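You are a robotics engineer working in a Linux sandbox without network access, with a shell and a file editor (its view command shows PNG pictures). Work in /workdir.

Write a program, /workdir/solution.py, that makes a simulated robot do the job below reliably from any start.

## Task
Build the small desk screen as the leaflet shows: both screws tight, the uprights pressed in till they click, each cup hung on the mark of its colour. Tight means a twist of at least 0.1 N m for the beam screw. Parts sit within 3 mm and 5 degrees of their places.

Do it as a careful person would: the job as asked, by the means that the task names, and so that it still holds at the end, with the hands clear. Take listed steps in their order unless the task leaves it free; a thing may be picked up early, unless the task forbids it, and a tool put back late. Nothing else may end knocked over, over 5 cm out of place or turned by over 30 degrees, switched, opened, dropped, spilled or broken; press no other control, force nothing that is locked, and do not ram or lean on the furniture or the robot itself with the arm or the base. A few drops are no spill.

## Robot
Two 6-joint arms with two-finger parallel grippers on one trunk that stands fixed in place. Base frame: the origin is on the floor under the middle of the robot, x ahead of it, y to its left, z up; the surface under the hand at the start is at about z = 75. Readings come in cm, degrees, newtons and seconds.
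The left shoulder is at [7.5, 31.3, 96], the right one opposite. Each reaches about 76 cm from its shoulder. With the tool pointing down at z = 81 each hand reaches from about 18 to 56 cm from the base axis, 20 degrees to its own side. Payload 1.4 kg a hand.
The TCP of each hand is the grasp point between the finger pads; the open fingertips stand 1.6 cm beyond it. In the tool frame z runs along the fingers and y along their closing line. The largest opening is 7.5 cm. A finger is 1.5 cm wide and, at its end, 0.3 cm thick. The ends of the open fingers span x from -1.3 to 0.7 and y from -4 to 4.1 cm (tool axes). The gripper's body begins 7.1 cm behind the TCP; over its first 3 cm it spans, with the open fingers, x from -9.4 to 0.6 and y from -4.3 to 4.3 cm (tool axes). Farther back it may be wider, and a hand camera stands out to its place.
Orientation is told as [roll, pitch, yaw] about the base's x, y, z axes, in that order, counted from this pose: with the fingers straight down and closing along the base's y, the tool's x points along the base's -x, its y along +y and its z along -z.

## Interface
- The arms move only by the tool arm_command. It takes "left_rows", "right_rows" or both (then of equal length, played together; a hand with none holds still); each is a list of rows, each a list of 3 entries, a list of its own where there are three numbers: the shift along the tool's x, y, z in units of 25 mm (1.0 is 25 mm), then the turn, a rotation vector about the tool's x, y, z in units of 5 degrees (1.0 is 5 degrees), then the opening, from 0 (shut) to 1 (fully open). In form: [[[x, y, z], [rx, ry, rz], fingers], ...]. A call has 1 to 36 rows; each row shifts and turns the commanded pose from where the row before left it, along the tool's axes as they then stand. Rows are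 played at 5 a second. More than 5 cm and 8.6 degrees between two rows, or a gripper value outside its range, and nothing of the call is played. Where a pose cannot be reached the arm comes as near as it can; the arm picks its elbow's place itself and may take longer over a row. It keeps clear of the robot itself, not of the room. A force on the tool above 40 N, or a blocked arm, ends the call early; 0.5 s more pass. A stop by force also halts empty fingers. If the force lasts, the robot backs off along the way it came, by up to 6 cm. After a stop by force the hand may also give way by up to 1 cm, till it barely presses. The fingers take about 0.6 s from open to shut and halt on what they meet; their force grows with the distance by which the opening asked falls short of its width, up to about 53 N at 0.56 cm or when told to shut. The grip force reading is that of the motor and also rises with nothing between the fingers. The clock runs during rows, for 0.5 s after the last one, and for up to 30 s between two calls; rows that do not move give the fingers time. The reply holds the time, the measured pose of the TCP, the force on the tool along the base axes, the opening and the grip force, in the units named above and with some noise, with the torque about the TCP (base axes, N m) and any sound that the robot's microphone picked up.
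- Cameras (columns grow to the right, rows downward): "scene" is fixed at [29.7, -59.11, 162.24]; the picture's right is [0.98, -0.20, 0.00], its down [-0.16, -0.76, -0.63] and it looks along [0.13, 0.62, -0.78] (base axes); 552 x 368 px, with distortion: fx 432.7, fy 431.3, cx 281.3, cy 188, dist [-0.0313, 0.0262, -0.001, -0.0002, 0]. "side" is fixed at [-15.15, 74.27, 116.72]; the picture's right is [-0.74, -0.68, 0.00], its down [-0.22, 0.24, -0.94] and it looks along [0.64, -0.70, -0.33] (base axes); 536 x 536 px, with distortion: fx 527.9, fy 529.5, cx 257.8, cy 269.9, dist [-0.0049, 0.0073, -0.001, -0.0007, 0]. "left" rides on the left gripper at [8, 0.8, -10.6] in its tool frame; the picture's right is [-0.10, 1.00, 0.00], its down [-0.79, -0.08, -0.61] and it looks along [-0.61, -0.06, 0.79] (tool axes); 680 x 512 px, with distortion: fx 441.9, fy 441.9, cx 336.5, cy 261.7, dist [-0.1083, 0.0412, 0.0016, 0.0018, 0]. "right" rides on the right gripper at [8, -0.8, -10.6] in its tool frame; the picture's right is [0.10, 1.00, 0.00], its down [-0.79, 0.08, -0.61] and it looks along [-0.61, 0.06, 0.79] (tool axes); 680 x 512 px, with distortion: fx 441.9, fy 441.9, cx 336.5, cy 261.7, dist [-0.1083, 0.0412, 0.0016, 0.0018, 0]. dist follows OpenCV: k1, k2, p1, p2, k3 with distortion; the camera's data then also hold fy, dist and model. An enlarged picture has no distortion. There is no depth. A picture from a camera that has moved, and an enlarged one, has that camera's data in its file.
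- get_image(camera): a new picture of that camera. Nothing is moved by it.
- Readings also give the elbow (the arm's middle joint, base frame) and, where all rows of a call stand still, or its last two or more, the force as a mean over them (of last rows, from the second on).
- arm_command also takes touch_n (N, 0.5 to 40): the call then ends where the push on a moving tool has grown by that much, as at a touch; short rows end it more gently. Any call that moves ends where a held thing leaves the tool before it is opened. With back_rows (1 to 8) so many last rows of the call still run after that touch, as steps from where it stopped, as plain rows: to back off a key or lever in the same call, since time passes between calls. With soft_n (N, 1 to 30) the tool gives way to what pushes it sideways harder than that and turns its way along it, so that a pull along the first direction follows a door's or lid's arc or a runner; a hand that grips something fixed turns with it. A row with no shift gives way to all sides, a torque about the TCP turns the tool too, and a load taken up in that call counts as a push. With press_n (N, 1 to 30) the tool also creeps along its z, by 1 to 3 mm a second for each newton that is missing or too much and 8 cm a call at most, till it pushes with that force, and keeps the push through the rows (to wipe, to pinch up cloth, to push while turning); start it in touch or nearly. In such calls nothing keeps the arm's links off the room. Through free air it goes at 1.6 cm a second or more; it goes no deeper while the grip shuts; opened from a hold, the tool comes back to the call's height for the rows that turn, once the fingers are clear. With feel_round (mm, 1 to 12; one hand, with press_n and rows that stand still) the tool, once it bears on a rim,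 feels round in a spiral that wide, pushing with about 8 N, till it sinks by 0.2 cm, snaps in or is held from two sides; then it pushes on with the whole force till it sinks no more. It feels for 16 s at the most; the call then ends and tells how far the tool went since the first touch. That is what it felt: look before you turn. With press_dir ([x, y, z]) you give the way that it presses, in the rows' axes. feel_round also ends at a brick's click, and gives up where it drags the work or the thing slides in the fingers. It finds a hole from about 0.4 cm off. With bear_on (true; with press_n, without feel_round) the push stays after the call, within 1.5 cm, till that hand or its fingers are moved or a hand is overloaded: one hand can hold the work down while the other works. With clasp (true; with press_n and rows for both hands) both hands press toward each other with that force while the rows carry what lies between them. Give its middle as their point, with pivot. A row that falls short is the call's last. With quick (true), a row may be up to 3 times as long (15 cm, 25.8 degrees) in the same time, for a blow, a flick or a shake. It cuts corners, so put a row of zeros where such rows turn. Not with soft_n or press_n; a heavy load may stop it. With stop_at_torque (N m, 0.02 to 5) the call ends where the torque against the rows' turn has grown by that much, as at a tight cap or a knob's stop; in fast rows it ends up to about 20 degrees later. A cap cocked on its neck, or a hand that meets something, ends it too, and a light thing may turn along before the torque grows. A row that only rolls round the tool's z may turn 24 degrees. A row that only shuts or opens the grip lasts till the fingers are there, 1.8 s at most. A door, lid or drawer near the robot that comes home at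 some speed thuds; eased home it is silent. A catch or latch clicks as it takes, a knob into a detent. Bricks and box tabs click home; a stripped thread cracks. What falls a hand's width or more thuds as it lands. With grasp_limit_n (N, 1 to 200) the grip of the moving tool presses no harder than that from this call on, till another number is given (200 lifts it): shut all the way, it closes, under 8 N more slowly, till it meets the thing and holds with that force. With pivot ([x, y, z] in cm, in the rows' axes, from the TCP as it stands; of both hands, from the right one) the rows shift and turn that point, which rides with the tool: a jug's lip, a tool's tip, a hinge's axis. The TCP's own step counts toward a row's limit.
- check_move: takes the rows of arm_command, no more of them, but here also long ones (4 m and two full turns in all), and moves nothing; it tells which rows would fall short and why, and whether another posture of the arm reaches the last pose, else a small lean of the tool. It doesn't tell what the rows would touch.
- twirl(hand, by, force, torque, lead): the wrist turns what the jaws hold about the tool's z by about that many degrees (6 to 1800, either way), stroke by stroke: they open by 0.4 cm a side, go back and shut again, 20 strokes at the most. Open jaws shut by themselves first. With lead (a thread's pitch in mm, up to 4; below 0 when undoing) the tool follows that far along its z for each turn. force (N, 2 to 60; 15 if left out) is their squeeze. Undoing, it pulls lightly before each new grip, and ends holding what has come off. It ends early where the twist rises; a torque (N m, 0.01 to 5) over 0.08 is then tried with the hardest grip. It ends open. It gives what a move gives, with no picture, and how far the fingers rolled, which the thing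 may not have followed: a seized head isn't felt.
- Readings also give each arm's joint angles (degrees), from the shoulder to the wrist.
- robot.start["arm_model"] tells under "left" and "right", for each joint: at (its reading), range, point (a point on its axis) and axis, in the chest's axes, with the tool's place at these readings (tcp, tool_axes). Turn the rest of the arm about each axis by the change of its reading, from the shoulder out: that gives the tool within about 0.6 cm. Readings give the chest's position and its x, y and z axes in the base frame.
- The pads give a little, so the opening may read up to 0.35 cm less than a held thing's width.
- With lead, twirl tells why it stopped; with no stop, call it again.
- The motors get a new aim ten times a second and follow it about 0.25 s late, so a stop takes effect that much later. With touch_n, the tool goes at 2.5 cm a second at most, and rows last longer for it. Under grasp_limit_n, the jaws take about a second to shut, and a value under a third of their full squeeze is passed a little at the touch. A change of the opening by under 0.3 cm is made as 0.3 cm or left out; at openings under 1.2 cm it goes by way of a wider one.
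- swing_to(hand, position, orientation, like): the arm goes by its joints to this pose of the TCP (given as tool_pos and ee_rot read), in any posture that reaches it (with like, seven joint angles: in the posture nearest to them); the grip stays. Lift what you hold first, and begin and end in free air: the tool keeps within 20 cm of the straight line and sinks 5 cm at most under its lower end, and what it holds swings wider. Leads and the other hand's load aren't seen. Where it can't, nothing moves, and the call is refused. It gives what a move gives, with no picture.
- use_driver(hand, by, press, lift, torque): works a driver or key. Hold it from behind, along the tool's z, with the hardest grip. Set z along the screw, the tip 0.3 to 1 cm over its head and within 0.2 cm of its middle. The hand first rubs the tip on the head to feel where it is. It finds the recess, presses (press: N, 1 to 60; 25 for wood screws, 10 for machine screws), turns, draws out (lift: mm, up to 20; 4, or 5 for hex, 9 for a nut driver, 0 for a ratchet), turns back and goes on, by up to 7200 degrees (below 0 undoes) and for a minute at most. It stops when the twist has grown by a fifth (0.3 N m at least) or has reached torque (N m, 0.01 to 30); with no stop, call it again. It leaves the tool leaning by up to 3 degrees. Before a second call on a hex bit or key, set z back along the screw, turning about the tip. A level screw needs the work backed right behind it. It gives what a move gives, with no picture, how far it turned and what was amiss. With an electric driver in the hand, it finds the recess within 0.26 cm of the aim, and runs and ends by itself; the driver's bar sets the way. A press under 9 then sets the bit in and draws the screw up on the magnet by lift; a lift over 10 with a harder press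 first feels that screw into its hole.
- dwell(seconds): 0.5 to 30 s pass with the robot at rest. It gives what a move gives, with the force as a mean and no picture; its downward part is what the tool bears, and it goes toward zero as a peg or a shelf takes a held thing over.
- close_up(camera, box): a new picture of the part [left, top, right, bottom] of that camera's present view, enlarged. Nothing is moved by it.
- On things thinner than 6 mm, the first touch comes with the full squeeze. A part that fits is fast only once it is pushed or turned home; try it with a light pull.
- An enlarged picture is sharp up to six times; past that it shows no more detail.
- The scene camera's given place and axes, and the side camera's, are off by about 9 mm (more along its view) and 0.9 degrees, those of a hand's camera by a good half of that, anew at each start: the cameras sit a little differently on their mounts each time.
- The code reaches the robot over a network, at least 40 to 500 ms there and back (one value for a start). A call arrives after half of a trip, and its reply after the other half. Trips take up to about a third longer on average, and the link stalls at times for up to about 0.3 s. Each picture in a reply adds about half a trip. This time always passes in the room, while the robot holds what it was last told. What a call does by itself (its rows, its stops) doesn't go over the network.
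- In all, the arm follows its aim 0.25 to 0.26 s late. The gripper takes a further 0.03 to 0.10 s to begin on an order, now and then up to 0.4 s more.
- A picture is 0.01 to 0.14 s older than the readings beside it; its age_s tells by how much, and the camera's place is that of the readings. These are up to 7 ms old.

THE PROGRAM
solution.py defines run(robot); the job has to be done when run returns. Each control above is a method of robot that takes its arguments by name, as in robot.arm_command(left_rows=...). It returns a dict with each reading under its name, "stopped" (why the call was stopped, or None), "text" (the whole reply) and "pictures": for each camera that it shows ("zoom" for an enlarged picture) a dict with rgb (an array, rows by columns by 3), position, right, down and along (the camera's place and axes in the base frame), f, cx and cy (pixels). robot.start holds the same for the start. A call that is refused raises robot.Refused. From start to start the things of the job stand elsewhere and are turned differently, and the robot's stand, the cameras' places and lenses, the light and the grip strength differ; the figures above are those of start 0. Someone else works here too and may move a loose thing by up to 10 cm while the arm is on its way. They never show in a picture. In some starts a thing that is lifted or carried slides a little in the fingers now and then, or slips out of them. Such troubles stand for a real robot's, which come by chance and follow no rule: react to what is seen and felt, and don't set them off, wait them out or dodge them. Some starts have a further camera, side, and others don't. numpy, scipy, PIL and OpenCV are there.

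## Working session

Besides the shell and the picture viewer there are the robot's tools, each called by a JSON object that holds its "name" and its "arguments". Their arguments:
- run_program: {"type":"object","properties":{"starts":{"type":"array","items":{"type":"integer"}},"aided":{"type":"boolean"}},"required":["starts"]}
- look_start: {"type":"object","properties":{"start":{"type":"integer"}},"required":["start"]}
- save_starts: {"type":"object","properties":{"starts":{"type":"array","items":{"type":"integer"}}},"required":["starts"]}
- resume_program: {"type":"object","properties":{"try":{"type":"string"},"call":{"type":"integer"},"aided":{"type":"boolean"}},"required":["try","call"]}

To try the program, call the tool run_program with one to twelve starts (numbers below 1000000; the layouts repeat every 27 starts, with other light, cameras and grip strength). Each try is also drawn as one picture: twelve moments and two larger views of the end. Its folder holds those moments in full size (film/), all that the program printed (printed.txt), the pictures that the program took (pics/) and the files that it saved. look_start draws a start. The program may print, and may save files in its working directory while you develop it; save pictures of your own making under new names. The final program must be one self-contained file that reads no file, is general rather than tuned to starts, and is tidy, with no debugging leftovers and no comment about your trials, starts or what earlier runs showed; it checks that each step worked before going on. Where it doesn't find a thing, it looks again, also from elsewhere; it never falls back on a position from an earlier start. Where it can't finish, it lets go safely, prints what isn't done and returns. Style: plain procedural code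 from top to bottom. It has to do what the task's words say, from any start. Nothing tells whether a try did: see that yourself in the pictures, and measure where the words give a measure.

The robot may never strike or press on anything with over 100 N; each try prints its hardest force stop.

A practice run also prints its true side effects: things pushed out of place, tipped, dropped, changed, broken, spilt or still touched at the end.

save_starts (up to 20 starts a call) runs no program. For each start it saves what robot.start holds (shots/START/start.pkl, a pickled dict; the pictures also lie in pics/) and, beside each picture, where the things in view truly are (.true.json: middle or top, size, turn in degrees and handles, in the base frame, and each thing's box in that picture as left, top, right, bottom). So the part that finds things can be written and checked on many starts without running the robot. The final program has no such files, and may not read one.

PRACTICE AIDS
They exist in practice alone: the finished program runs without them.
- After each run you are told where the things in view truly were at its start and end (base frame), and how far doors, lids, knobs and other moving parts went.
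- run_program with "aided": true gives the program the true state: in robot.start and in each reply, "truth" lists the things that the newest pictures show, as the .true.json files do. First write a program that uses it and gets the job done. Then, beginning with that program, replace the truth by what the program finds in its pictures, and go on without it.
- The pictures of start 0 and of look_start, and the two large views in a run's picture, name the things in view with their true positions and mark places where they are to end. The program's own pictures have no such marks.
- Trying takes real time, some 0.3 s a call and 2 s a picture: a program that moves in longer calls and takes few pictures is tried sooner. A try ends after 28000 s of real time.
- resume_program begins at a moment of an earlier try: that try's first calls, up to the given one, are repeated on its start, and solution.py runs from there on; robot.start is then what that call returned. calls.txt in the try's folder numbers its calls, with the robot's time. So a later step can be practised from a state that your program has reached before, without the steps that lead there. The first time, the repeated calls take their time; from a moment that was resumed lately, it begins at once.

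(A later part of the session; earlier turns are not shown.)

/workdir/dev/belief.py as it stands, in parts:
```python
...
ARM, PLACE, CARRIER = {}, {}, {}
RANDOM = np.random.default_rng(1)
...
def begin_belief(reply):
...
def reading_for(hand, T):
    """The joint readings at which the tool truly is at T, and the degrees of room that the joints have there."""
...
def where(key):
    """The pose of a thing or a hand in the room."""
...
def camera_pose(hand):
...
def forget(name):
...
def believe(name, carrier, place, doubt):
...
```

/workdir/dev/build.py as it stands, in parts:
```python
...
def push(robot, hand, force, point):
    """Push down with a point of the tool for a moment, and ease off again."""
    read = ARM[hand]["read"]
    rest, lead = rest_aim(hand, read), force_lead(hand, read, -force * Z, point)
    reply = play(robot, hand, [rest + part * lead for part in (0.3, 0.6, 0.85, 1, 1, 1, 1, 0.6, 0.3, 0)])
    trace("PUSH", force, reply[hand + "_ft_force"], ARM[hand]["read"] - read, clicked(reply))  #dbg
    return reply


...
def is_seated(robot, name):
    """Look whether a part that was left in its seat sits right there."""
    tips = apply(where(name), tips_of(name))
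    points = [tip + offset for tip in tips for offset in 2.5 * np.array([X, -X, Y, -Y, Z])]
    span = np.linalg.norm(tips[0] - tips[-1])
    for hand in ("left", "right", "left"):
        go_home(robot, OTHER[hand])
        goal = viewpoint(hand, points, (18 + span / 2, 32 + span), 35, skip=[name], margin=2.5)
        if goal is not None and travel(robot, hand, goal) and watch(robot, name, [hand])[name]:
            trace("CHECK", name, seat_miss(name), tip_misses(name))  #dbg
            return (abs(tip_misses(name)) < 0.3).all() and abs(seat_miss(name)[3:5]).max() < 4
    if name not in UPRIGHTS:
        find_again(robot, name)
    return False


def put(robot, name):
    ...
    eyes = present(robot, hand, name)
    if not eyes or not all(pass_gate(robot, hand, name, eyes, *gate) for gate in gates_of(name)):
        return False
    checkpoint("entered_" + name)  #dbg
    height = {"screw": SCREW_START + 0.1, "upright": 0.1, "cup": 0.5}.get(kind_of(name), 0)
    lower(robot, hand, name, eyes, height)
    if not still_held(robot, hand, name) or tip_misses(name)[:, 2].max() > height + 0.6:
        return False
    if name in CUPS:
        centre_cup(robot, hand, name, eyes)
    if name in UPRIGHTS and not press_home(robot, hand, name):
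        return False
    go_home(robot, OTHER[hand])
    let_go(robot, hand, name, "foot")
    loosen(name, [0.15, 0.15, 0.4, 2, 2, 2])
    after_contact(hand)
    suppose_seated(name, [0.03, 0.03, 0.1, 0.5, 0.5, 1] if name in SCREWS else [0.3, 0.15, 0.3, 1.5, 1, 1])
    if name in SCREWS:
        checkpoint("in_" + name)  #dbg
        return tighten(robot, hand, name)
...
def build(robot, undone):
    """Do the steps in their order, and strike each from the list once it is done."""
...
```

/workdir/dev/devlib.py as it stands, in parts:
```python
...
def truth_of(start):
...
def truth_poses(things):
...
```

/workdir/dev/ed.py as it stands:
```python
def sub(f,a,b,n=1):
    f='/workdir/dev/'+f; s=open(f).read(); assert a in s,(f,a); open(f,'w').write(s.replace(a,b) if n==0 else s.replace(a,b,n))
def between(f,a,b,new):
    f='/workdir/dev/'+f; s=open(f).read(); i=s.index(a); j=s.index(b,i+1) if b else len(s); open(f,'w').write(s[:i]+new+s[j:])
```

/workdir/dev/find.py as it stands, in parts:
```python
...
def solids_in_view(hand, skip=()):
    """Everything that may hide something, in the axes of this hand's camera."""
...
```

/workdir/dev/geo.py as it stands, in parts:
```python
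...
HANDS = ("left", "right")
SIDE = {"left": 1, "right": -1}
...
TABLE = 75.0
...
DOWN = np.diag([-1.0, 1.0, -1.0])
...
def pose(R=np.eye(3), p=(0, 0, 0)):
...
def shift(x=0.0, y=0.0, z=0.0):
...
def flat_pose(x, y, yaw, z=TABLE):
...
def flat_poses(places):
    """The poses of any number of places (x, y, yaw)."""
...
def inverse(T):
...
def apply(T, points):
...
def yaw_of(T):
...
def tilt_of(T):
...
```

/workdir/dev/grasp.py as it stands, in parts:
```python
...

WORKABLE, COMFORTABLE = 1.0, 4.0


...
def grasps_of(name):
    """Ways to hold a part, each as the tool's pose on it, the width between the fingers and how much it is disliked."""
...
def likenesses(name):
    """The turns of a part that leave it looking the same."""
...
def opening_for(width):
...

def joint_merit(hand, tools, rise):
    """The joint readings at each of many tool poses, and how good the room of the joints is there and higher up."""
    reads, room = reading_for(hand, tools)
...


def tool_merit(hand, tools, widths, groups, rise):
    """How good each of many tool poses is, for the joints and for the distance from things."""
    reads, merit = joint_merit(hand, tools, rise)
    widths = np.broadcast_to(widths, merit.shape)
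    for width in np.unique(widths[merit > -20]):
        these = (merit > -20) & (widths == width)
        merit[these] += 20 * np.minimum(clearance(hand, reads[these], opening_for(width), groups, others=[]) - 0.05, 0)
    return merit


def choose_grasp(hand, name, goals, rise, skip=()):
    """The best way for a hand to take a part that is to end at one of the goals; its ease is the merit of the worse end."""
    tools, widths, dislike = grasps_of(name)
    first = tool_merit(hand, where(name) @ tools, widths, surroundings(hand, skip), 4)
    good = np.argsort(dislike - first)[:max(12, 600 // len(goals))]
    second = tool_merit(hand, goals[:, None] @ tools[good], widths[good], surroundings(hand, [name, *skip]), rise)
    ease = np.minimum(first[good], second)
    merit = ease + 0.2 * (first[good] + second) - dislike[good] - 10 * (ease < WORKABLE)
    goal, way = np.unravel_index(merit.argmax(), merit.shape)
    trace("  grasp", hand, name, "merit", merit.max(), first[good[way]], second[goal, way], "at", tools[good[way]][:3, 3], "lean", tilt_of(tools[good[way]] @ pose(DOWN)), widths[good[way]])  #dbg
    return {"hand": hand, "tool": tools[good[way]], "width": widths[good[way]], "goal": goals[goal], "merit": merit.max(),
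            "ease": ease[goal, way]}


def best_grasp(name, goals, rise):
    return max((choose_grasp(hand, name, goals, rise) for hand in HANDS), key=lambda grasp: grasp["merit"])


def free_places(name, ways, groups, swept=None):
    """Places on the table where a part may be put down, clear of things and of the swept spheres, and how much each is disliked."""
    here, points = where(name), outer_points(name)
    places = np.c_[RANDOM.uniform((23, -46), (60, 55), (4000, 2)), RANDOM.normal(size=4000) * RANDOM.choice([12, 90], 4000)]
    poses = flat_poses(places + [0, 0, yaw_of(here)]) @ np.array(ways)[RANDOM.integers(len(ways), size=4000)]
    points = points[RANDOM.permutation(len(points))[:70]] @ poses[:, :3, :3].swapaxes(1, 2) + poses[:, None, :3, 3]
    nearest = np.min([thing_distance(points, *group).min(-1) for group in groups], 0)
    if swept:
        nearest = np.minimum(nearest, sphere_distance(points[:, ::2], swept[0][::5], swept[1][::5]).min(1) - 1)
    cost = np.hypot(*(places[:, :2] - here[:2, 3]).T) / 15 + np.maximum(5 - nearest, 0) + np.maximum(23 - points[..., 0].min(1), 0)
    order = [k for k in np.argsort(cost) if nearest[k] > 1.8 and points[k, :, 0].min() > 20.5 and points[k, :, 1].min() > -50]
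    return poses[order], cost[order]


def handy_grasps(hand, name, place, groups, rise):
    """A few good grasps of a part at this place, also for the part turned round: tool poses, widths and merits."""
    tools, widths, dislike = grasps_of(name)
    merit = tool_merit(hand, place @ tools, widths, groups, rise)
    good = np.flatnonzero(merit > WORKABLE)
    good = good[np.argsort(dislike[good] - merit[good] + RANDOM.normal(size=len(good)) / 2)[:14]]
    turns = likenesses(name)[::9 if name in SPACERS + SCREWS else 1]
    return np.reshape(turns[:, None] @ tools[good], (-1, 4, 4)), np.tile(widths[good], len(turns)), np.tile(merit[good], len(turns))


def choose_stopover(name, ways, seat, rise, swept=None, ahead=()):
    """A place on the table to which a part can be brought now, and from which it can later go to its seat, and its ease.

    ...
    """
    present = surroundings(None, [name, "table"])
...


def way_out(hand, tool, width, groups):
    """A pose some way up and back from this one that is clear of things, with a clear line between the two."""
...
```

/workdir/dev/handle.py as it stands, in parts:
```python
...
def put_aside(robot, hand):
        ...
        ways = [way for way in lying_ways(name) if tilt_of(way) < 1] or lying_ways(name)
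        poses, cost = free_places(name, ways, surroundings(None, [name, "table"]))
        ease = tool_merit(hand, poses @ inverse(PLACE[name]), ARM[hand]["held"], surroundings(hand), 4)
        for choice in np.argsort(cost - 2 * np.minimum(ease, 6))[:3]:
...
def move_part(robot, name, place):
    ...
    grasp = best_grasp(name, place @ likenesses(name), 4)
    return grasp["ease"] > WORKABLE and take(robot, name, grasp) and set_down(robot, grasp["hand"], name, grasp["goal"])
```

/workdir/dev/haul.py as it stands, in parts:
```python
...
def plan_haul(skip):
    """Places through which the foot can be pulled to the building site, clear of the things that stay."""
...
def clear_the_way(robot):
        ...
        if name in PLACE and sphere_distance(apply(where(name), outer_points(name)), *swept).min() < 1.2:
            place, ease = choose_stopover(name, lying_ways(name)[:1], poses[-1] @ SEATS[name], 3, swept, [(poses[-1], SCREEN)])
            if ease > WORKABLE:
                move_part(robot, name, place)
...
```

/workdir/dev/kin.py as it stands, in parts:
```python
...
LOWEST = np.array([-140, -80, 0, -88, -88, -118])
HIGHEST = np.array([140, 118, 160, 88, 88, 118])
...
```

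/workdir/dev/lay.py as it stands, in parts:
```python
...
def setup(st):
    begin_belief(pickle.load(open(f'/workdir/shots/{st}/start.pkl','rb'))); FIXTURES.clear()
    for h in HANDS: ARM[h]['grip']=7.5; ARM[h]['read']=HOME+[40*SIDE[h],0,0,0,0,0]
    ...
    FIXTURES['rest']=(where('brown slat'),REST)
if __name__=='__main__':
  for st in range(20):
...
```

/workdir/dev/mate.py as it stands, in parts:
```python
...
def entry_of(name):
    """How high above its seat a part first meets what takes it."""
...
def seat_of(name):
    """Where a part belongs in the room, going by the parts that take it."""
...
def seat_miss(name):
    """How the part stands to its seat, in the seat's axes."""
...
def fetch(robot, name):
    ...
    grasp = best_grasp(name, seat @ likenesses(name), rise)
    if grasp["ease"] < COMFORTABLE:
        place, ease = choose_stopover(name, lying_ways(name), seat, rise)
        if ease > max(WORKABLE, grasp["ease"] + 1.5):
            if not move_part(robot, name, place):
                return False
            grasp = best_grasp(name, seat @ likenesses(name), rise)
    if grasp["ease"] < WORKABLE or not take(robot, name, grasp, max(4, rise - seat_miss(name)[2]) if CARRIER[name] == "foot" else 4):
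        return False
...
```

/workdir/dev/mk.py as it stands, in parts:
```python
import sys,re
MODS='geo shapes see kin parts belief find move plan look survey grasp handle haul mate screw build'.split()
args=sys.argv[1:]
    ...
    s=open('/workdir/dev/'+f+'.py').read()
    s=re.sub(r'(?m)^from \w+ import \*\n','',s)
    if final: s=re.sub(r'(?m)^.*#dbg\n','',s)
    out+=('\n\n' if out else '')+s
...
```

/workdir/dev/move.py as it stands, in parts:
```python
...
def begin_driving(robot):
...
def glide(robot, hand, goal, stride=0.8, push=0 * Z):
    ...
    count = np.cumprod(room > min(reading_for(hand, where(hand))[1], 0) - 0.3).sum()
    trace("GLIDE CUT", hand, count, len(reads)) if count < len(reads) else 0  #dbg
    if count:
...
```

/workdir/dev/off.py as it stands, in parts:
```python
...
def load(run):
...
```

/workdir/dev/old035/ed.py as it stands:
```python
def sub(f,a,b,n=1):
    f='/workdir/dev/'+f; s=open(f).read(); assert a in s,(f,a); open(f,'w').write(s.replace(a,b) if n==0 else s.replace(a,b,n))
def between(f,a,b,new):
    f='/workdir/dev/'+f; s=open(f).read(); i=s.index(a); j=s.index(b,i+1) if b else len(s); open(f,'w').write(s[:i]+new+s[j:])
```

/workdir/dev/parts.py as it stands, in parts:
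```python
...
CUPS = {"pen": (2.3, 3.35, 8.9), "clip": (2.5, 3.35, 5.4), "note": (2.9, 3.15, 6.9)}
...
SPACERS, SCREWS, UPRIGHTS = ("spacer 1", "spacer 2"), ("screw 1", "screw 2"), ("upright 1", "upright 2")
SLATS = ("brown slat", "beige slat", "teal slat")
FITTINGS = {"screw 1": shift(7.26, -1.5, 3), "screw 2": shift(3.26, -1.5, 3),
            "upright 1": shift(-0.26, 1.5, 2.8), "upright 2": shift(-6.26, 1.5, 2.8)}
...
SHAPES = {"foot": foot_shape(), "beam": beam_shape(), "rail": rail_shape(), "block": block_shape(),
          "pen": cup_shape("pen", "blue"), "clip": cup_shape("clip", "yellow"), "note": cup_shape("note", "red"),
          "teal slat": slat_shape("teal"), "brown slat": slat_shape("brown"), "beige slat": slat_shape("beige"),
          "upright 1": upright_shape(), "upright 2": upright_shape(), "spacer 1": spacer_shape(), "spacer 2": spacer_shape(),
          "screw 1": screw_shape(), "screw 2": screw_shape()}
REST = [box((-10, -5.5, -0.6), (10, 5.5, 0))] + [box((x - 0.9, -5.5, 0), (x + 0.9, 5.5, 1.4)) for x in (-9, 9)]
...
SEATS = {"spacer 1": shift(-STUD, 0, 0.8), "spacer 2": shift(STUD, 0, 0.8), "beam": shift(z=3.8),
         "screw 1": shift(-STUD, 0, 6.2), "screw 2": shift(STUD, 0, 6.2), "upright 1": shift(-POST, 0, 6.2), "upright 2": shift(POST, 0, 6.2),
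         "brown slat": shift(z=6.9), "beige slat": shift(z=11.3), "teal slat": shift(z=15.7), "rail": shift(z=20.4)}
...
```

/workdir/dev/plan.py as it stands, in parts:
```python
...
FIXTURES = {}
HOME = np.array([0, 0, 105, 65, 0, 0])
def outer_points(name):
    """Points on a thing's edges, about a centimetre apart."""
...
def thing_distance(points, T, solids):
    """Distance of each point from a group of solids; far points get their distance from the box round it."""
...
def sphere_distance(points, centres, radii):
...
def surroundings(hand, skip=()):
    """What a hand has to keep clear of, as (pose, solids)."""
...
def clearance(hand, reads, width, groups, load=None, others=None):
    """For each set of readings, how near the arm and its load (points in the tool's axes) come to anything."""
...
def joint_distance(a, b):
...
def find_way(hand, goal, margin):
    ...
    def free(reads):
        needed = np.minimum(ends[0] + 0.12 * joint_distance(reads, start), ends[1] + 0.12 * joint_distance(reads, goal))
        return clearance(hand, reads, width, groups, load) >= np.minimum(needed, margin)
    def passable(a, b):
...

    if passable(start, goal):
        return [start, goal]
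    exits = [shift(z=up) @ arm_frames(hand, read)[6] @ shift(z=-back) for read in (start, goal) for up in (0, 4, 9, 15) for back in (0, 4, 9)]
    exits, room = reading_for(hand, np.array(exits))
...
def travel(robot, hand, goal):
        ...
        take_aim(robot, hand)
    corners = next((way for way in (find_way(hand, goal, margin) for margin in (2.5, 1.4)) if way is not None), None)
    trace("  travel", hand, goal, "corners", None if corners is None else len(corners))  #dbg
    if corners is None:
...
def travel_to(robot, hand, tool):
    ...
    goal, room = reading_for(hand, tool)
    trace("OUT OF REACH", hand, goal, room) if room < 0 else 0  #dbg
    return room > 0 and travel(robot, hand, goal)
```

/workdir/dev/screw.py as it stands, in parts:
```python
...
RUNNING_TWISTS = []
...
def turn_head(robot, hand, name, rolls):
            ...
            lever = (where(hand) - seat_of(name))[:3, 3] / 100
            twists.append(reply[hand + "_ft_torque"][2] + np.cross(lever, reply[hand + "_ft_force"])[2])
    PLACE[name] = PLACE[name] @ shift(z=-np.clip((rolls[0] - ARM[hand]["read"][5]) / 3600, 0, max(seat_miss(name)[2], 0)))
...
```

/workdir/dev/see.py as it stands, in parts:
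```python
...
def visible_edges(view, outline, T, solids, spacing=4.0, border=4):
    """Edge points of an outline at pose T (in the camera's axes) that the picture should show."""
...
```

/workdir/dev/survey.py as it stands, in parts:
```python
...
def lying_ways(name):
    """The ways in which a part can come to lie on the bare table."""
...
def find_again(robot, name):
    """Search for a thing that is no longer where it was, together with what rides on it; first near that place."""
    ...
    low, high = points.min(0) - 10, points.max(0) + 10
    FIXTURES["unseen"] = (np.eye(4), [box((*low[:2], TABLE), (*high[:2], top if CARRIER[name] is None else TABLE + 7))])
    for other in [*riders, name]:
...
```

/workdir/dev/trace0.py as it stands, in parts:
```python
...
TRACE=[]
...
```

```bash
cd /workdir/dev; python3 - <<'EOF'
import ed
ed.sub('build.py','''    if name not in UPRIGHTS:
        find_again(robot, name)
    return False
''','''    if name in CUPS:
        find_again(robot, name)
    return name not in CUPS
''')
ed.sub('build.py','''    """Look whether a part that was left in its seat sits right there."""''','''    """Look whether a part that was left in its seat sits right there; of them all, only a cup can have fallen out."""''')
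ed.sub('survey.py','''top if CARRIER[name] is None else TABLE + 7''','''TABLE + 7 if CARRIER[name] in HANDS else top''')
EOF
cat > dry.py <<'EOF'
"""Planning-only simulation: python3 dry.py layouts..."""
import sys,re,pickle,time,devlib,numpy as np
MODS='geo shapes see kin parts belief find move plan look survey grasp handle haul mate screw build'.split()
src=''.join(re.sub(r'(?m)^from \w+ import \*\n','',open(f'/workdir/dev/{f}.py').read())+'\n' for f in ['trace0']+MODS)
exec(compile(src,'sol','exec'))
np.set_printoptions(precision=1,suppress=True,linewidth=170)
S={'t':0,'pics':0,'notes':[],'step':'','travel':0}
_trace=trace
def trace(*a):
    _trace(*a); s=str(a[0])
    if s.startswith(('GLIDE CUT','OUT OF REACH')) or s.startswith('  travel') and a[-1] is None: S['notes'].append(S['step']+':'+s.strip()+' '+a[1])
    if s=='=====': S['step']=a[1]
    if s=='PUT' and not a[2]: S['notes'].append('FAIL '+a[1])
    if s=='  stopover': S['notes'].append(f"so {a[1][:5]}{a[2][:2].round().astype(int)}e{a[5]:.1f}")
def against_truth(): return []
def screws_truth(): return []
def truth_list(): return []
REPLY={'stopped':None,'text':'heard: snap'}
for h in HANDS: REPLY[h+'_ft_torque']=[0,0,0.3]; REPLY[h+'_ft_force']=[0,0,0]
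def play(robot,hand,aims,**o):
    S['t']+=len(aims)/5+0.9; a=ARM[hand]; a['aim']=aims[-1]
    if a['grip']>0: a['width']=a['grip']
    else: a['width']=S.get('w',1.0)
    return REPLY
def track(robot,hand,reads,push=0*Z):
    reads=np.array(reads); a=ARM[hand]; play(robot,hand,list(reads)+[reads[-1]]*3)
    room=np.minimum(reads-LOWEST,HIGHEST-reads).min()
    c=clearance(hand,reads,a['width'],[g for g in surroundings(hand)],None).min()
    if room<0: S['notes'].append(f"{S['step']}:limit {room:.1f}")
    if c<-0.35: S['notes'].append(f"{S['step']}:touch {hand} {c:.1f}"); _trace('TOUCH',hand,c)
    a['read']=reads[-1]; return REPLY
def take_aim(robot,hand): S['t']+=1.2; ARM[hand].update(aim=ARM[hand]['read'],lost=False)
def settle(robot,hand,goal,tip,room,tries=10):
    S['t']+=5; r,m=reading_for(hand,goal@inverse(tip))
    if m<0: S['notes'].append(f"{S['step']}:settle limit {m:.1f}")
    else: ARM[hand]['read']=r
def dip(robot,hand,name,height):
    S['t']+=4; ARM[hand]['read']=reading_for(hand,shift(z=height-seat_miss(name)[2])@where(hand))[0]
VIEW={'f':np.array([442.,442]),'centre':np.array([336.,261]),'dist':np.array([-.108,.04,0,0,0]),'size':np.array([680,512])}
def count(hand,name):
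    return len(visible_edges(VIEW,SHAPES[name],inverse(camera_pose(hand))@where(name),solids_in_view(hand,[name]))['local'])
def look(robot,hand,names,spots=()):
    S['pics']+=1+len(spots); c={n:count(hand,n) for n in names}; _trace('   look',hand,c); return {n:float(c[n]>=12) for n in names}
def is_there(robot,hand,name):
    S['pics']+=1; c=count(hand,name); _trace('   there',hand,name,c)
    if c<12: S['notes'].append(f"{S['step']}:unseen {name} {c}")
    return True
def relocate(robot,name): S['notes'].append(f"{S['step']}:relocate {name}"); return True
_grip=grip
def grip(robot,name,grasp):
    S['w']=grasp['width']-0.1; S['notes'].append(f"[{grasp['hand'][0]}{grasp['ease']:.0f}]") if grasp['ease']<COMFORTABLE and name!='foot' else 0
    return _grip(robot,name,grasp)
_pinch=pinch_head
def pinch_head(robot,hand,name,roll):
    S['w']=1.0; _pinch(robot,hand,name,roll); PLACE[name]=PLACE[name]@shift(z=-min(seat_miss(name)[2],0.2)); RUNNING_TWISTS.clear()
_pw=post_watcher
def post_watcher(robot,hand,name):
    ok=_pw(robot,hand,name)
    if not ok: S['notes'].append(f"{name}:no watcher")
    return ok
def survey(robot): return True
def setup(st):
    begin_belief(pickle.load(open(f'/workdir/shots/{st}/start.pkl','rb'))); FIXTURES.clear(); begin_driving(None)
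    for h in HANDS: ARM[h]['read']=HOME+[35*SIDE[h],0,0,0,0,0]
    T=devlib.truth_poses(devlib.truth_of(st)); g=lambda k:[t for n,t in T if n==k]; d=np.full(6,0.05)
    for n in('foot','beam','rail','pen','clip','note'): believe(n,None,g(n)[0],d)
    for n,t in zip(SPACERS,sorted(g('spacer'),key=lambda t:t[0,3])): believe(n,None,t,d)
    for n,t in zip(('teal slat','brown slat','beige slat'),sorted(g('slat'),key=lambda t:t[0,3])): believe(n,None,t,d)
    u=sorted(g('upright'),key=lambda t:t[1,3]); B=u[0]@shift(0.26,-1.5,-2.8); believe('block',None,B,d)
    for n,o in FITTINGS.items(): believe(n,'block',o,d)
    FIXTURES['rest']=(where('brown slat'),REST)
if __name__=='__main__':
  for st in map(int,sys.argv[1:]):
    TRACE[:]=[open(f'/tmp/dry{st}.txt','w')]; S.update(t=0,pics=0,notes=[],step='haul'); t0=time.process_time(); setup(st); undone=list(SEATS)
    try: build(None,undone)
    except Exception: import traceback; traceback.print_exc()
    notes=[n for i,n in enumerate(S['notes']) if n not in S['notes'][max(0,i-3):i]]
    print(st,'UNDONE' if undone else 'ok',undone[:1],f"t{S['t']:.0f} pics{S['pics']} cpu{time.process_time()-t0:.0f} site",where('foot')[:2,3],round(yaw_of(where('foot'))),'|',' '.join(notes),flush=True)
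EOF
export OMP_NUM_THREADS=1; (python3 dry.py 1 > /tmp/a.txt 2>&1 &  python3 dry.py 5 > /tmp/b.txt 2>&1; wait); cat /tmp/a.txt /tmp/b.txt
```

```text
1 ok [] t1815 pics444 cpu175 site [39.8 -0. ] -156 | so beam[58 47]e8.0 haul:travel left so rail[ 40 -32]e8.0 so pen[ 31 -37]e6.2 so beam[59 48]e8.0 haul:travel left haul:touch right -0.4 haul:touch right -0.7 haul:touch right -0.6 haul:touch right -0.8 beam:travel left so uprig[56 51]e-21.3 upright 1:travel left FAIL upright 1 so uprig[52 43]e-23.2 so uprig[39 52]e-20.0 so uprig[ 47 -11]e-22.0 [l3]
5 ok [] t1913 pics456 cpu111 site [39.8 -0.4] -155 | so beam[47 54]e8.0 haul:travel left so rail[ 40 -34]e8.0 so pen[ 29 -34]e6.7 haul:touch right -0.4 haul:touch right -0.6 haul:touch right -0.7 haul:touch right -1.0 haul:touch right -0.9 so brown[26 30]e6.5 [l4] so beige[25 30]e6.0 so teal [25 28]e6.4
```

```bash
cd /workdir/dev; grep -v "track\|   look\|there" /tmp/dry5.txt | grep -A16 "===== brown" | cut -c1-170;  grep -v "track\|   look\|there" /tmp/dry5.txt | sed -n '1,40p' | cut -c1-170; grep -v "track\|   look\|there" /tmp/dry1.txt | grep -A22 "===== upright 1" | cut -c1-170
```

```text
===== brown slat
  grasp left brown slat merit 4.03 5.89 3.77 at [0.00 0.00 3.20] lean 25.00 1.20
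  grasp right brown slat merit -52.14 8.00 -31.73 at [6.00 0.00 3.13] lean 40.00 1.20
  stopover brown slat [25.60 30.12 75.00] -82.96 ease 6.50 cost 0.72 151
  grasp left brown slat merit 10.20 8.00 8.00 at [0.00 0.00 3.18] lean 15.00 1.20
  grasp right brown slat merit -28.36 8.00 -11.91 at [6.00 0.00 3.13] lean 40.00 1.20
  travel left [-17.27 22.07 113.76 49.84 13.75 -68.10] corners 3
  gripped brown slat 1.10 1.20 [0.00 -0.00 0.00 0.00 0.00 0.00]
  in hand brown slat [0.00 0.00 0.00 0.00 -0.00 -0.00] 1.10
  travel left [-22.10 9.22 141.92 36.58 12.78 -60.07] corners 4
  grasp left brown slat merit 4.37 8.00 3.69 at [0.00 0.00 3.20] lean 25.00 1.20
  grasp right brown slat merit -38.55 -16.53 -18.82 at [0.00 0.00 3.13] lean 40.00 1.20
  travel left [-28.96 12.37 134.55 48.57 19.66 -51.42] corners 2
  gripped brown slat 1.10 1.20 [0.00 -0.00 0.00 0.00 0.00 0.00]
  in hand brown slat [0.00 0.00 0.00 0.00 -0.00 -0.00] 1.10
  travel left [-55.48 34.18 58.09 82.62 24.01 -100.62] corners 3
  viewpoint right [39.80 -0.41 96.80] 20 [40.41 -25.45 118.76] 1.71 1.00
  haul plan [40.31 -0.61 -161.59] 4.61 1.63
  grasp right foot merit 9.45 8.00 8.00 at [10.12 -0.21 2.89] lean 35.00 1.20
  stopover beam [46.98 54.33 75.00] -176.10 ease 8.00 cost 4.32 66
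  grasp left beam merit 9.87 8.00 8.00 at [0.00 0.00 2.15] lean 20.00 4.00
  grasp right beam merit -2668.67 -10.03 -2209.72 at [2.00 0.00 2.14] lean 30.00 4.00
  travel left [-46.02 63.84 39.89 60.82 -14.23 -41.02] corners 3
  gripped beam 3.90 4.00 [0.00 -0.00 0.00 0.00 0.00 -0.00]
  in hand beam [0.00 0.00 0.00 0.00 -0.00 -0.00] 3.90
  travel left [31.55 45.72 81.31 34.86 -8.66 -26.37] corners None
  travel left [31.55 45.72 81.31 34.86 -8.66 -26.37] corners 4
  stopover rail [39.74 -34.42 75.00] 130.45 ease 8.00 cost 4.18 32
  grasp left rail merit -831.46 -592.46 -532.51 at [-4.00 0.00 2.04] lean 30.00 2.20
  grasp right rail merit 10.87 8.00 8.00 at [0.00 0.00 1.96] lean 5.00 2.20
  travel left [35.00 0.00 105.00 65.00 0.00 0.00] corners 2
  travel right [33.70 26.13 112.27 38.65 4.53 53.17] corners 2
  gripped rail 2.10 2.20 [0.00 0.00 0.00 -0.00 0.00 0.00]
  in hand rail [-0.00 0.00 0.00 0.00 0.00 0.00] 2.10
  travel right [-10.57 30.13 108.87 37.28 -3.30 -38.87] corners 4
  stopover pen [28.57 -33.76 75.00] -112.63 ease 6.68 cost 2.68 616
  grasp left pen merit -108.73 -41.37 -72.46 at [0.00 -3.21 7.20] lean 50.00 0.28
  grasp right pen merit 7.71 8.00 6.76 at [0.00 -3.21 8.20] lean 20.00 0.28
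  travel right [36.00 51.73 49.58 59.72 8.01 21.54] corners 3
  gripped pen 0.18 0.28 [0.00 0.00 0.00 -0.00 0.00 0.00]
  in hand pen [-0.00 0.00 0.00 0.00 0.00 0.00] 0.18
  travel right [-11.71 -12.16 141.91 46.61 19.21 78.40] corners 2
  haul plan [41.37 0.24 -162.15] 4.57 1.65
  grasp right foot merit 9.45 8.00 8.00 at [10.12 -0.21 2.89] lean 35.00 1.20
  travel right [25.17 54.23 63.41 26.78 2.75 3.69] corners 2
  gripped foot 1.10 1.20 [0.00 0.00 0.00 -0.00 0.00 0.00]
  haul [60.35 6.19] -97.70 force 9.00 slip [0.00 -0.00 0.00 -0.00 0.00 -0.00] 1.10
  haul [59.12 5.35] -105.03 force 9.00 slip [0.00 0.00 0.00 -0.00 0.00 -0.00] 1.10
  haul [57.79 4.51] -112.01 force 9.00 slip [0.00 0.00 0.00 -0.00 0.00 -0.00] 1.10
  haul [57.09 4.10] -115.38 force 9.00 slip [0.00 0.00 0.00 -0.00 0.00 -0.00] 1.10
  haul plan [39.97 -0.54 -155.49] 1.11 2.62
  grasp right foot merit 10.45 8.00 8.00 at [10.10 -0.27 3.00] lean 15.00 1.20
  travel right [28.65 63.01 39.02 65.02 -8.25 -33.22] corners 3
  gripped foot 1.10 1.20 [0.00 -0.00 0.00 0.00 0.00 -0.00]
TOUCH right -0.40
  haul [55.79 4.33] -124.15 force 9.00 slip [0.00 0.00 0.00 0.00 0.00 -0.00] 1.10
  haul [54.23 4.19] -132.14 force 9.00 slip [0.00 0.00 0.00 0.00 0.00 -0.00] 1.10
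===== upright 1
  grasp left upright 1 merit 1.86 3.30 8.00 at [0.00 0.00 8.50] lean 40.00 2.05
  grasp right upright 1 merit -593.79 -484.16 8.00 at [0.00 0.00 7.00] lean 60.00 2.05
  stopover upright 1 [56.08 51.20 76.05] -146.51 ease -21.26 cost 1.47 414
  travel left [-9.67 49.54 54.08 83.40 39.51 101.22] corners None
PUT upright 1 False ()
  grasp left upright 1 merit 1.86 3.30 8.00 at [0.00 0.00 8.50] lean 40.00 2.05
  grasp right upright 1 merit -593.79 -484.16 8.00 at [0.00 0.00 7.00] lean 60.00 2.05
  stopover upright 1 [51.89 42.98 76.39] 142.02 ease -23.18 cost 3.01 400
  travel left [-9.67 49.54 54.08 83.40 39.51 101.22] corners None
PUT upright 1 False ()
  grasp left upright 1 merit 1.86 3.30 8.00 at [0.00 0.00 8.50] lean 40.00 2.05
  grasp right upright 1 merit -593.79 -484.16 8.00 at [0.00 0.00 7.00] lean 60.00 2.05
  stopover upright 1 [39.19 52.03 76.39] 168.59 ease -20.04 cost 1.72 387
  travel left [-9.67 49.54 54.08 83.40 39.51 101.22] corners None
PUT upright 1 False ()
  grasp left upright 1 merit 1.86 3.30 8.00 at [0.00 0.00 8.50] lean 40.00 2.05
  grasp right upright 1 merit -593.79 -484.16 8.00 at [0.00 0.00 7.00] lean 60.00 2.05
  stopover upright 1 [47.10 -11.03 76.05] -64.24 ease -21.96 cost 2.72 394
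  travel left [-9.67 49.54 54.08 83.40 39.51 101.22] corners 3
  gripped upright 1 1.95 2.05 [0.00 0.00 0.00 -0.00 -0.00 0.00]
  in hand upright 1 [0.00 0.00 0.00 0.00 -0.00 -0.00] 1.95
  travel left [-31.09 48.73 49.27 55.80 31.51 47.95] corners 3
```

```bash
cd /workdir/runs; for s in 1 2 4 5 6; do grep -h "stopover\|haul plan" 035_start$s/trace.txt | cut -c1-120; echo; done
```

```text
  haul plan [39.80 -1.72 -160.75] 9.86 0.92
  stopover beam [46.66 -39.19 75.00] -67.08 merit 8.00 cost 2.31 67
  stopover rail [30.20 -37.64 75.00] -95.85 merit 8.00 cost 3.90 96
  stopover pen [44.85 12.66 75.00] 176.16 merit 8.00 cost 2.31 500
  haul plan [40.57 -1.29 -158.90] 9.75 0.92
  haul plan [40.09 -1.33 -156.12] 5.46 1.37
  haul plan [39.67 -0.28 -154.68] 3.97 1.63
  haul plan [39.18 -0.65 -149.50] 13.23 0.72
  haul plan [39.06 0.65 -140.39] 32.66 0.10
  stopover brown slat [56.60 3.37 75.00] 69.44 merit 8.00 cost 4.29 290
  stopover brown slat [57.53 3.90 75.00] 55.45 merit 8.00 cost 1.77 230
  stopover brown slat [57.07 3.12 75.00] 66.49 merit 8.00 cost 0.96 167
  stopover brown slat [50.78 -4.99 75.00] 53.30 merit 8.00 cost 1.65 203

  haul plan [39.94 -0.32 -153.68] 0.77 3.01
  stopover beam [44.56 -46.58 75.00] -17.79 merit 8.00 cost 2.24 75
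  stopover rail [25.82 23.21 75.00] -82.87 merit 8.00 cost 5.79 46
  stopover pen [39.22 -20.45 75.00] -87.56 merit 8.00 cost 1.37 500
  haul plan [40.33 0.26 -152.08] 0.69 3.00
  haul plan [40.01 0.48 -145.71] 0.73 2.15
  haul plan [39.08 0.29 -143.09] 1.20 2.07
  haul plan [38.80 1.15 -141.94] 0.16 3.91
  haul plan [38.91 2.08 -135.79] 0.65 3.75
  stopover brown slat [54.45 52.84 75.00] -53.65 merit 7.99 cost 2.52 259
  stopover brown slat [54.41 54.35 75.00] -47.33 merit 7.33 cost 0.13 234
  stopover brown slat [52.70 54.80 75.00] -45.73 merit 7.31 cost 0.19 244
  stopover brown slat [50.49 53.57 75.00] -49.54 merit 8.00 cost 2.27 274
  stopover brown slat [55.30 51.66 75.00] -52.76 merit 8.00 cost 0.42 231

  haul plan [39.92 -0.39 -153.76] 0.86 4.46
  stopover beam [35.81 -37.06 75.00] -88.61 merit 8.00 cost 1.91 58
  stopover rail [27.74 -35.60 75.00] -93.13 merit 7.35 cost 3.75 67
  stopover pen [50.55 -47.54 75.00] 120.56 merit 8.00 cost 2.93 500
  haul plan [40.14 -0.33 -153.79] 0.85 3.98
  haul plan [40.16 0.51 -151.31] 0.31 2.95
  haul plan [38.70 1.11 -149.15] 2.26 1.78
  haul plan [39.62 1.62 -143.02] 0.42 3.19
  haul plan [39.51 2.35 -139.82] 2.11 2.56

  haul plan [39.35 -0.88 -162.57] 4.05 1.72
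  stopover beam [44.64 -45.69 75.00] 155.44 merit 8.00 cost 2.98 74
  stopover rail [24.91 45.83 75.00] 88.88 merit 8.00 cost 5.49 83
  stopover pen [35.37 -21.98 75.00] 25.70 merit 8.00 cost 2.25 500
  haul plan [40.84 0.29 -162.47] 4.31 1.65
  haul plan [39.19 0.45 -148.22] 1.54 2.10
  haul plan [39.06 -0.17 -141.76] 14.43 0.37
  haul plan [38.64 0.57 -149.26] 2.69 1.66
  haul plan [38.47 3.05 -141.46] 13.98 0.96

  haul plan [39.71 0.39 -154.57] 0.65 3.87
  stopover beam [42.66 -38.59 75.00] 93.76 merit 8.00 cost 2.25 74
  stopover rail [30.85 -38.52 75.00] 102.21 merit 8.00 cost 2.37 63
  stopover pen [48.36 -19.40 75.00] 142.81 merit 8.00 cost 1.87 500
  haul plan [40.17 1.10 -156.34] 0.82 3.90
  haul plan [39.55 0.26 -147.01] 0.26 4.56
  haul plan [39.63 1.47 -141.25] 0.10 5.02
  haul plan [38.06 2.81 -134.61] 1.25 4.03
```

```bash
cd /workdir/dev; cat > t30.py <<'EOF'
import dry
from dry import *
setup(5)
def site(x,y,yaw,upto):
    believe('foot',None,flat_pose(x,y,yaw),np.zeros(6))
    for n in list(SEATS)[:list(SEATS).index(upto)]: believe(n,'foot',SEATS[n],np.zeros(6))
for n in('beam','rail','pen'): forget(n)
for name in ('teal slat','rail','pen','clip','note'):
  print(name)
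  for x,y in ((37,0),(37,4),(40,0),(40,4)):
    row=[]
    for yaw in (-128,-140,-152):
        site(x,y,yaw,name); tools,w,dis=grasps_of(name); s=''
        for h in HANDS:
            m=tool_merit(h,seat_of(name)@tools,w,surroundings(h,[name]),entry_of(name)+2); k=(m-dis).argmax()
            s+=f"{h[0]} {m[k]:5.1f} l{tilt_of(tools[k]@pose(DOWN)):2.0f} a{tools[k][0,3]:2.0f} w{w[k]:.1f} "
        row.append(s)
    print(x,y,' | '.join(row))
EOF
python3 t30.py
```

```text
teal slat
37 0 l -12.3 l30 a 6 w1.2 r   8.0 l20 a 0 w1.2  | l -10.9 l30 a-6 w1.2 r   8.0 l20 a 0 w1.2  | l   5.8 l30 a-4 w1.2 r   8.0 l20 a 0 w1.2 
37 4 l  -8.6 l30 a 6 w1.2 r   8.0 l25 a 0 w1.2  | l   3.8 l30 a-4 w1.2 r   8.0 l25 a 0 w1.2  | l   8.0 l30 a-2 w1.2 r   8.0 l25 a 0 w1.2 
40 0 l -52.8 l30 a 6 w1.2 r   8.0 l25 a 0 w1.2  | l -22.3 l30 a-6 w1.2 r   8.0 l25 a 0 w1.2  | l   4.0 l30 a 0 w1.2 r   8.0 l25 a 0 w1.2 
40 4 l -31.0 l30 a-6 w1.2 r   8.0 l25 a 0 w1.2  | l   2.5 l30 a-2 w1.2 r   8.0 l25 a 0 w1.2  | l   7.5 l30 a 0 w1.2 r   8.0 l25 a 0 w1.2 
rail
37 0 l   1.3 l30 a 6 w2.2 r   8.0 l20 a 0 w2.2  | l   2.5 l30 a-6 w2.2 r   8.0 l20 a 0 w2.2  | l   7.1 l30 a-4 w2.2 r   8.0 l20 a 0 w2.2 
37 4 l   2.7 l30 a 6 w2.2 r   8.0 l20 a 0 w2.2  | l   5.2 l30 a-4 w2.2 r   7.9 l20 a 0 w2.2  | l   7.4 l25 a 0 w2.2 r   8.0 l25 a 0 w2.2 
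40 0 l -34.6 l30 a 6 w2.2 r   8.0 l20 a 0 w2.2  | l  -6.8 l30 a-6 w2.2 r   8.0 l20 a 0 w2.2  | l   5.4 l30 a 0 w2.2 r   8.0 l20 a 0 w2.2 
40 4 l -17.0 l30 a-6 w2.2 r   8.0 l25 a 0 w2.2  | l   4.0 l30 a-2 w2.2 r   8.0 l25 a 0 w2.2  | l   8.0 l30 a 0 w2.2 r   8.0 l25 a 0 w2.2 
pen
37 0 l   8.0 l20 a 0 w4.6 r   8.0 l30 a 0 w0.3  | l   8.0 l20 a 0 w4.6 r   8.0 l40 a 0 w0.3  | l   7.9 l20 a 0 w4.6 r   8.0 l40 a 0 w0.3 
37 4 l   8.0 l20 a 0 w4.6 r   8.0 l40 a 0 w0.3  | l   8.0 l20 a 0 w4.6 r   8.0 l40 a 0 w0.3  | l   8.0 l20 a 0 w4.6 r   7.9 l40 a 0 w0.3 
40 0 l   8.0 l20 a 0 w4.6 r   8.0 l40 a 0 w0.3  | l   8.0 l20 a 0 w4.6 r   8.0 l40 a 0 w0.3  | l   8.0 l30 a 0 w4.6 r   8.0 l40 a 0 w0.3 
40 4 l   8.0 l20 a 0 w4.6 r   8.0 l40 a 0 w0.3  | l   8.0 l20 a 0 w4.6 r   8.0 l50 a 0 w0.3  | l   8.0 l30 a 0 w4.6 r   8.0 l50 a 0 w0.3 
clip
37 0 l   8.0 l20 a 0 w5.0 r   8.0 l20 a 0 w0.3  | l   8.0 l20 a 0 w5.0 r   8.0 l20 a 0 w0.3  | l   8.0 l20 a 0 w5.0 r   8.0 l20 a 0 w0.3 
37 4 l   8.0 l20 a 0 w5.0 r   8.0 l20 a 0 w0.3  | l   8.0 l20 a 0 w5.0 r   8.0 l20 a 0 w0.3  | l   8.0 l20 a 0 w5.0 r   8.0 l50 a 0 w5.0 
40 0 l   8.0 l20 a 0 w5.0 r   8.0 l20 a 0 w0.3  | l   8.0 l20 a 0 w5.0 r   8.0 l20 a 0 w0.3  | l   8.0 l20 a 0 w5.0 r   8.0 l20 a 0 w0.3 
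40 4 l   8.0 l20 a 0 w5.0 r   8.0 l20 a 0 w0.3  | l   8.0 l20 a 0 w5.0 r   8.0 l30 a 0 w0.3  | l   8.0 l20 a 0 w5.0 r   8.0 l30 a 0 w0.3 
note
37 0 l   8.0 l30 a 0 w5.8 r   8.0 l10 a 0 w0.3  | l   8.0 l20 a 0 w5.8 r   8.0 l10 a 0 w0.3  | l   8.0 l20 a 0 w5.8 r   8.0 l20 a 0 w5.8 
37 4 l   8.0 l20 a 0 w5.8 r   8.0 l10 a 0 w0.3  | l   8.0 l20 a 0 w5.8 r   8.0 l10 a 0 w0.3  | l   8.0 l10 a 0 w5.8 r   8.0 l20 a 0 w5.8 
40 0 l   8.0 l30 a 0 w5.8 r   8.0 l10 a 0 w0.3  | l   8.0 l20 a 0 w5.8 r   8.0 l10 a 0 w0.3  | l   8.0 l20 a 0 w5.8 r   7.6 l20 a 0 w5.8 
40 4 l   8.0 l20 a 0 w5.8 r   8.0 l10 a 0 w0.3  | l   8.0 l20 a 0 w5.8 r   8.0 l20 a 0 w0.3  | l   8.0 l20 a 0 w5.8 r   8.0 l30 a 0 w5.8 
```

```bash
cd /workdir/dev; python3 - <<'EOF'
import ed
ed.sub('grasp.py','WORKABLE, COMFORTABLE = 1.0, 4.0\n','WORKABLE, COMFORTABLE, HOPELESS = 1.0, 4.0, -15.0\nPARKING = np.array([[20.5, -50], [66, 64]])\n')
ed.sub('grasp.py','def joint_merit(','def joint_ease(')
ed.sub('grasp.py','''def tool_merit(hand, tools, widths, groups, rise):
    """How good each of many tool poses is, for the joints and for the distance from things."""
    reads, merit = joint_merit(hand, tools, rise)
    widths = np.broadcast_to(widths, merit.shape)
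    for width in np.unique(widths[merit > -20]):
        these = (merit > -20) & (widths == width)
        merit[these] += 20 * np.minimum(clearance(hand, reads[these], opening_for(width), groups, others=[]) - 0.05, 0)
    return merit
''','''def tool_ease(hand, tools, widths, groups, rise):
    """How easy each of many tool poses is, for the joints and for the distance from things."""
    reads, ease = joint_ease(hand, tools, rise)
    widths = np.broadcast_to(widths, ease.shape)
    for width in np.unique(widths[ease > -8]):
        these = (ease > -8) & (widths == width)
        ease[these] += 20 * np.minimum(clearance(hand, reads[these], opening_for(width), groups, others=[]) - 0.05, 0)
    return ease


def appeal(ease, dislike):
    return ease - dislike - np.maximum(COMFORTABLE - ease, 0) - 30 * (ease < WORKABLE)
''')
ed.between('grasp.py','def choose_grasp(','def way_out','''def choose_grasp(hand, name, goals, rise, skip=()):
    """The best way for a hand to take a part that is to end at one of the goals."""
    tools, widths, dislike = grasps_of(name)
    first = tool_ease(hand, where(name) @ tools, widths, surroundings(hand, skip), 4)
    good = np.argsort(-appeal(first, dislike))[:max(12, 600 // len(goals))]
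    second = tool_ease(hand, goals[:, None] @ tools[good], widths[good], surroundings(hand, [name, *skip]), rise)
    appeals = appeal(np.minimum(first[good], second), dislike[good])
    goal, way = np.unravel_index(np.argmax(appeals + 0.2 * (first[good] + second)), appeals.shape)
    trace("  grasp", hand, name, "appeal", appeals[goal, way], first[good[way]], second[goal, way], "at", tools[good[way]][:3, 3], "lean", tilt_of(tools[good[way]] @ pose(DOWN)), widths[good[way]])  #dbg
    return {"hand": hand, "tool": tools[good[way]], "width": widths[good[way]], "goal": goals[goal], "appeal": appeals[goal, way]}


def best_grasp(name, goals, rise):
    return max((choose_grasp(hand, name, goals, rise) for hand in HANDS), key=lambda grasp: grasp["appeal"])


def free_places(name, ways, groups, swept=None, count=40000):
    """Places on the table where a part may be put down, clear of things and of the swept spheres, and how much each is disliked."""
    cells = np.stack(np.meshgrid(*(np.arange(low, high) for low, high in PARKING.T), TABLE + np.array([1, 5]), indexing="ij"), -1)
    space = np.min([thing_distance(cells, *group) for group in groups], 0)
    if swept:
        space = np.minimum(space, sphere_distance(cells, swept[0][::3], swept[1][::3]) - 1)
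    space = np.pad(space.min(2), 1)
    here, points = where(name), outer_points(name)
    places = np.c_[RANDOM.uniform(*PARKING, (count, 2)), RANDOM.normal(size=count) * RANDOM.choice([15, 120], count)]
    poses = flat_poses(places + [0, 0, yaw_of(here)]) @ np.array(ways)[RANDOM.integers(len(ways), size=count)]
    points = points[RANDOM.permutation(len(points))[:60]] @ poses[:, :2, :3].swapaxes(1, 2) + poses[:, None, :2, 3]
    index = np.clip(points - PARKING[0] + 1.5, 0, np.array(space.shape) - 1).astype(int)
    nearest = space[index[..., 0], index[..., 1]].min(1)
    cost = np.hypot(*(places[:, :2] - here[:2, 3]).T) / 15 + np.maximum(5 - nearest, 0) + np.maximum(23 - points[..., 0].min(1), 0) / 2
    free = np.flatnonzero(nearest > 2)
    return poses[free], cost[free]


def handy_grasps(hand, name, place, groups, rise):
    """A few good grasps of a part at this place, also for the part turned round: tool poses, widths, dislikes and ease."""
    tools, widths, dislike = grasps_of(name)
    ease = tool_ease(hand, place @ tools, widths, groups, rise)
    good = np.flatnonzero(ease > WORKABLE)
    good = good[np.argsort(RANDOM.normal(size=len(good)) / 2 - appeal(ease, dislike)[good])[:10]]
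    turns = likenesses(name)[::9 if name in SPACERS + SCREWS else 1]
    return np.reshape(turns[:, None] @ tools[good], (-1, 4, 4)), *(np.tile(column[good], len(turns)) for column in (widths, dislike, ease))


def leg_appeal(poses, ways, groups=None):
    """For each of these poses of a part, the appeal of the best of the grasps of each hand, among these things if given."""
    appeals = [np.full(len(poses), -99.0)]
    for hand, (tools, widths, dislike, ease) in ways.items():
        if len(tools):
            tools = poses[:, None] @ tools
            here = tool_ease(hand, tools, widths, groups, 4) if groups else joint_ease(hand, tools, 4)[1]
            appeals.append(appeal(np.minimum(here, ease), dislike).max(1))
    return np.max(appeals, 0)


def choose_stopover(name, ways, seat, rise, swept=None, ahead=()):
    """A place on the table to which a part can be brought now, and from which it can later go to its seat, and its appeal.

    By that time the groups of solids ahead stand on the table, too.
    """
    now, later = surroundings(None, [name]), surroundings(None, [name]) + list(ahead)
    poses, cost = (column[:2500] for column in free_places(name, ways, surroundings(None, [name, "table"]) + list(ahead), swept))
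    if not len(poses):
        return None, -99
    fetching = {hand: handy_grasps(hand, name, where(name), surroundings(hand), 4) for hand in HANDS}
    seating = {hand: handy_grasps(hand, name, seat, surroundings(hand, list(PLACE) if ahead else [name]), rise) for hand in HANDS}
    best = np.argsort(cost - leg_appeal(poses, fetching) - leg_appeal(poses, seating))[:50]
    first, second = leg_appeal(poses[best], fetching, now), leg_appeal(poses[best], seating, later)
    choice = np.argmax(first + second - cost[best])
    trace("  stopover", name, poses[best[choice]][:3, 3], yaw_of(poses[best[choice]]), "appeal", min(first[choice], second[choice]), first[choice], second[choice], "cost", cost[best[choice]], len(poses))  #dbg
    return poses[best[choice]], min(first[choice], second[choice])


''')
ed.sub('handle.py','tool_merit(','tool_ease(')
ed.sub('handle.py','''        poses, cost = free_places(name, ways, surroundings(None, [name, "table"]))
''','''        poses, cost = (column[:1500] for column in free_places(name, ways, surroundings(None, [name, "table"])))
''')
ed.sub('handle.py','grasp["ease"] > WORKABLE','grasp["appeal"] > HOPELESS')
ed.sub('haul.py','''place, ease = choose_stopover''','''place, worth = choose_stopover''')
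ed.sub('haul.py','''if ease > WORKABLE''','''if worth > HOPELESS''')
ed.between('mate.py','''    if grasp["ease"] < COMFORTABLE:''','''            if not move_part''','''    if grasp["appeal"] < COMFORTABLE:
        place, worth = choose_stopover(name, lying_ways(name), seat, rise)
        if worth > max(HOPELESS, grasp["appeal"] + 2):
''')
ed.sub('mate.py','grasp["ease"] < WORKABLE','grasp["appeal"] < HOPELESS')
ed.sub('plan.py','''ends[0] + 0.12 * joint_distance(reads, start), ends[1] + 0.12 * joint_distance(reads, goal))''','''ends[0] + margin / 20 * joint_distance(reads, start), ends[1] + margin / 20 * joint_distance(reads, goal))''')
ed.sub('plan.py','for margin in (2.5, 1.4)','for margin in (2.5, 1.5, 0.8)')
ed.sub('plan.py','''    trace("  travel", hand''','''    trace("  travel", hand''')
ed.sub('plan.py','''    if passable(start, goal):
        return [start, goal]
''','''    trace("  margin", margin, ends) if margin < 2 else 0  #dbg
    if passable(start, goal):
        return [start, goal]
''')
ed.sub('dry.py','''S['notes'].append(f"[{grasp['hand'][0]}{grasp['ease']:.0f}]") if grasp['ease']<COMFORTABLE and name!='foot' else 0''','''S['notes'].append(f"[{name[:2]}{name[-1]} {grasp['hand'][0]}{grasp['appeal']:.0f}]") if grasp['appeal']<2 and name!='foot' else 0''')
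ed.sub('dry.py',"    if s=='=====':","    if s=='  margin' and a[1]<1: S['notes'].append(S['step']+':m.8')\n    if s=='=====':")
ed.sub('dry.py',"def survey(robot): return True","""def survey(robot): return True
def haul_foot(robot):
    r=np.random.default_rng(S['seed']); p=plan_haul([])[-1]
    for _ in range(200):
        believe('foot',None,flat_pose(r.uniform(37,40.5),r.uniform(0,4),r.uniform(-148,-130)),np.full(6,.05))
        if min(thing_distance(apply(where('foot'),outer_points('foot')),*g).min() for g in surroundings('right',['foot','table']))>0.7: break
    else: S['notes'].append('site blocked')
    ARM['right']['read']=HOME+[-35,0,0,0,0,0]; S['t']+=160; return True""")
ed.sub('dry.py',"step='haul')","step='haul',seed=st)")
EOF
export OMP_NUM_THREADS=1; (python3 dry.py 1 2 > /tmp/a.txt 2>&1 &  python3 dry.py 5 6 > /tmp/b.txt 2>&1; wait); cat /tmp/a.txt /tmp/b.txt
```

```text
1 ok [] t2001 pics435 cpu140 site [38.8  3.8] -145 | so beam[ 39 -46]e7.7 so rail[ 40 -31]e6.5 so pen[ 33 -36]e5.0 so uprig[58 55]e-55.1 [up1 l1] upright 2:m.8 upright 2:travel left FAIL upright 2 so brown[46 -3]e5.2 brown slat:m.8 so beige[44 -6]e6.3 so teal [40 -8]e6.3 note:touch right -0.6 note:touch right -0.5
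2 ok [] t2065 pics440 cpu110 site [37.9  1.2] -133 | so beam[ 38 -39]e8.0 so rail[24 44]e4.5 so pen[ 40 -24]e6.0 so brown[42 -7]e6.5 so beige[35 10]e6.5 so teal [47 -1]e6.5 so rail[47 -3]e5.3
5 UNDONE ['brown slat'] t1353 pics216 cpu104 site [39.8  3.2] -139 | so beam[42 53]e6.7 haul:m.8 haul:travel left haul:touch left -0.7 so rail[ 47 -48]e6.7 so pen[ 37 -26]e6.0 so beam[43 53]e7.3 spacer 1:no watcher so uprig[61 46]e-58.5 so brown[25 23]e-2.8 FAIL brown slat so brown[26 21]e-2.9 so brown[26 22]e-2.9 so brown[25 22]e-2.9 so brown[26 21]e-2.9 so brown[25 22]e-2.9
6 ok [] t1989 pics427 cpu81 site [38.9  1.4] -141 | so beam[ 38 -41]e7.3 so rail[25 44]e4.0 so pen[ 42 -23]e6.0 spacer 1:no watcher so brown[37 10]e5.6 so beige[38 13]e6.3 so teal [43 17]e6.0 so rail[27 43]e-0.8 [ral l-1]
```

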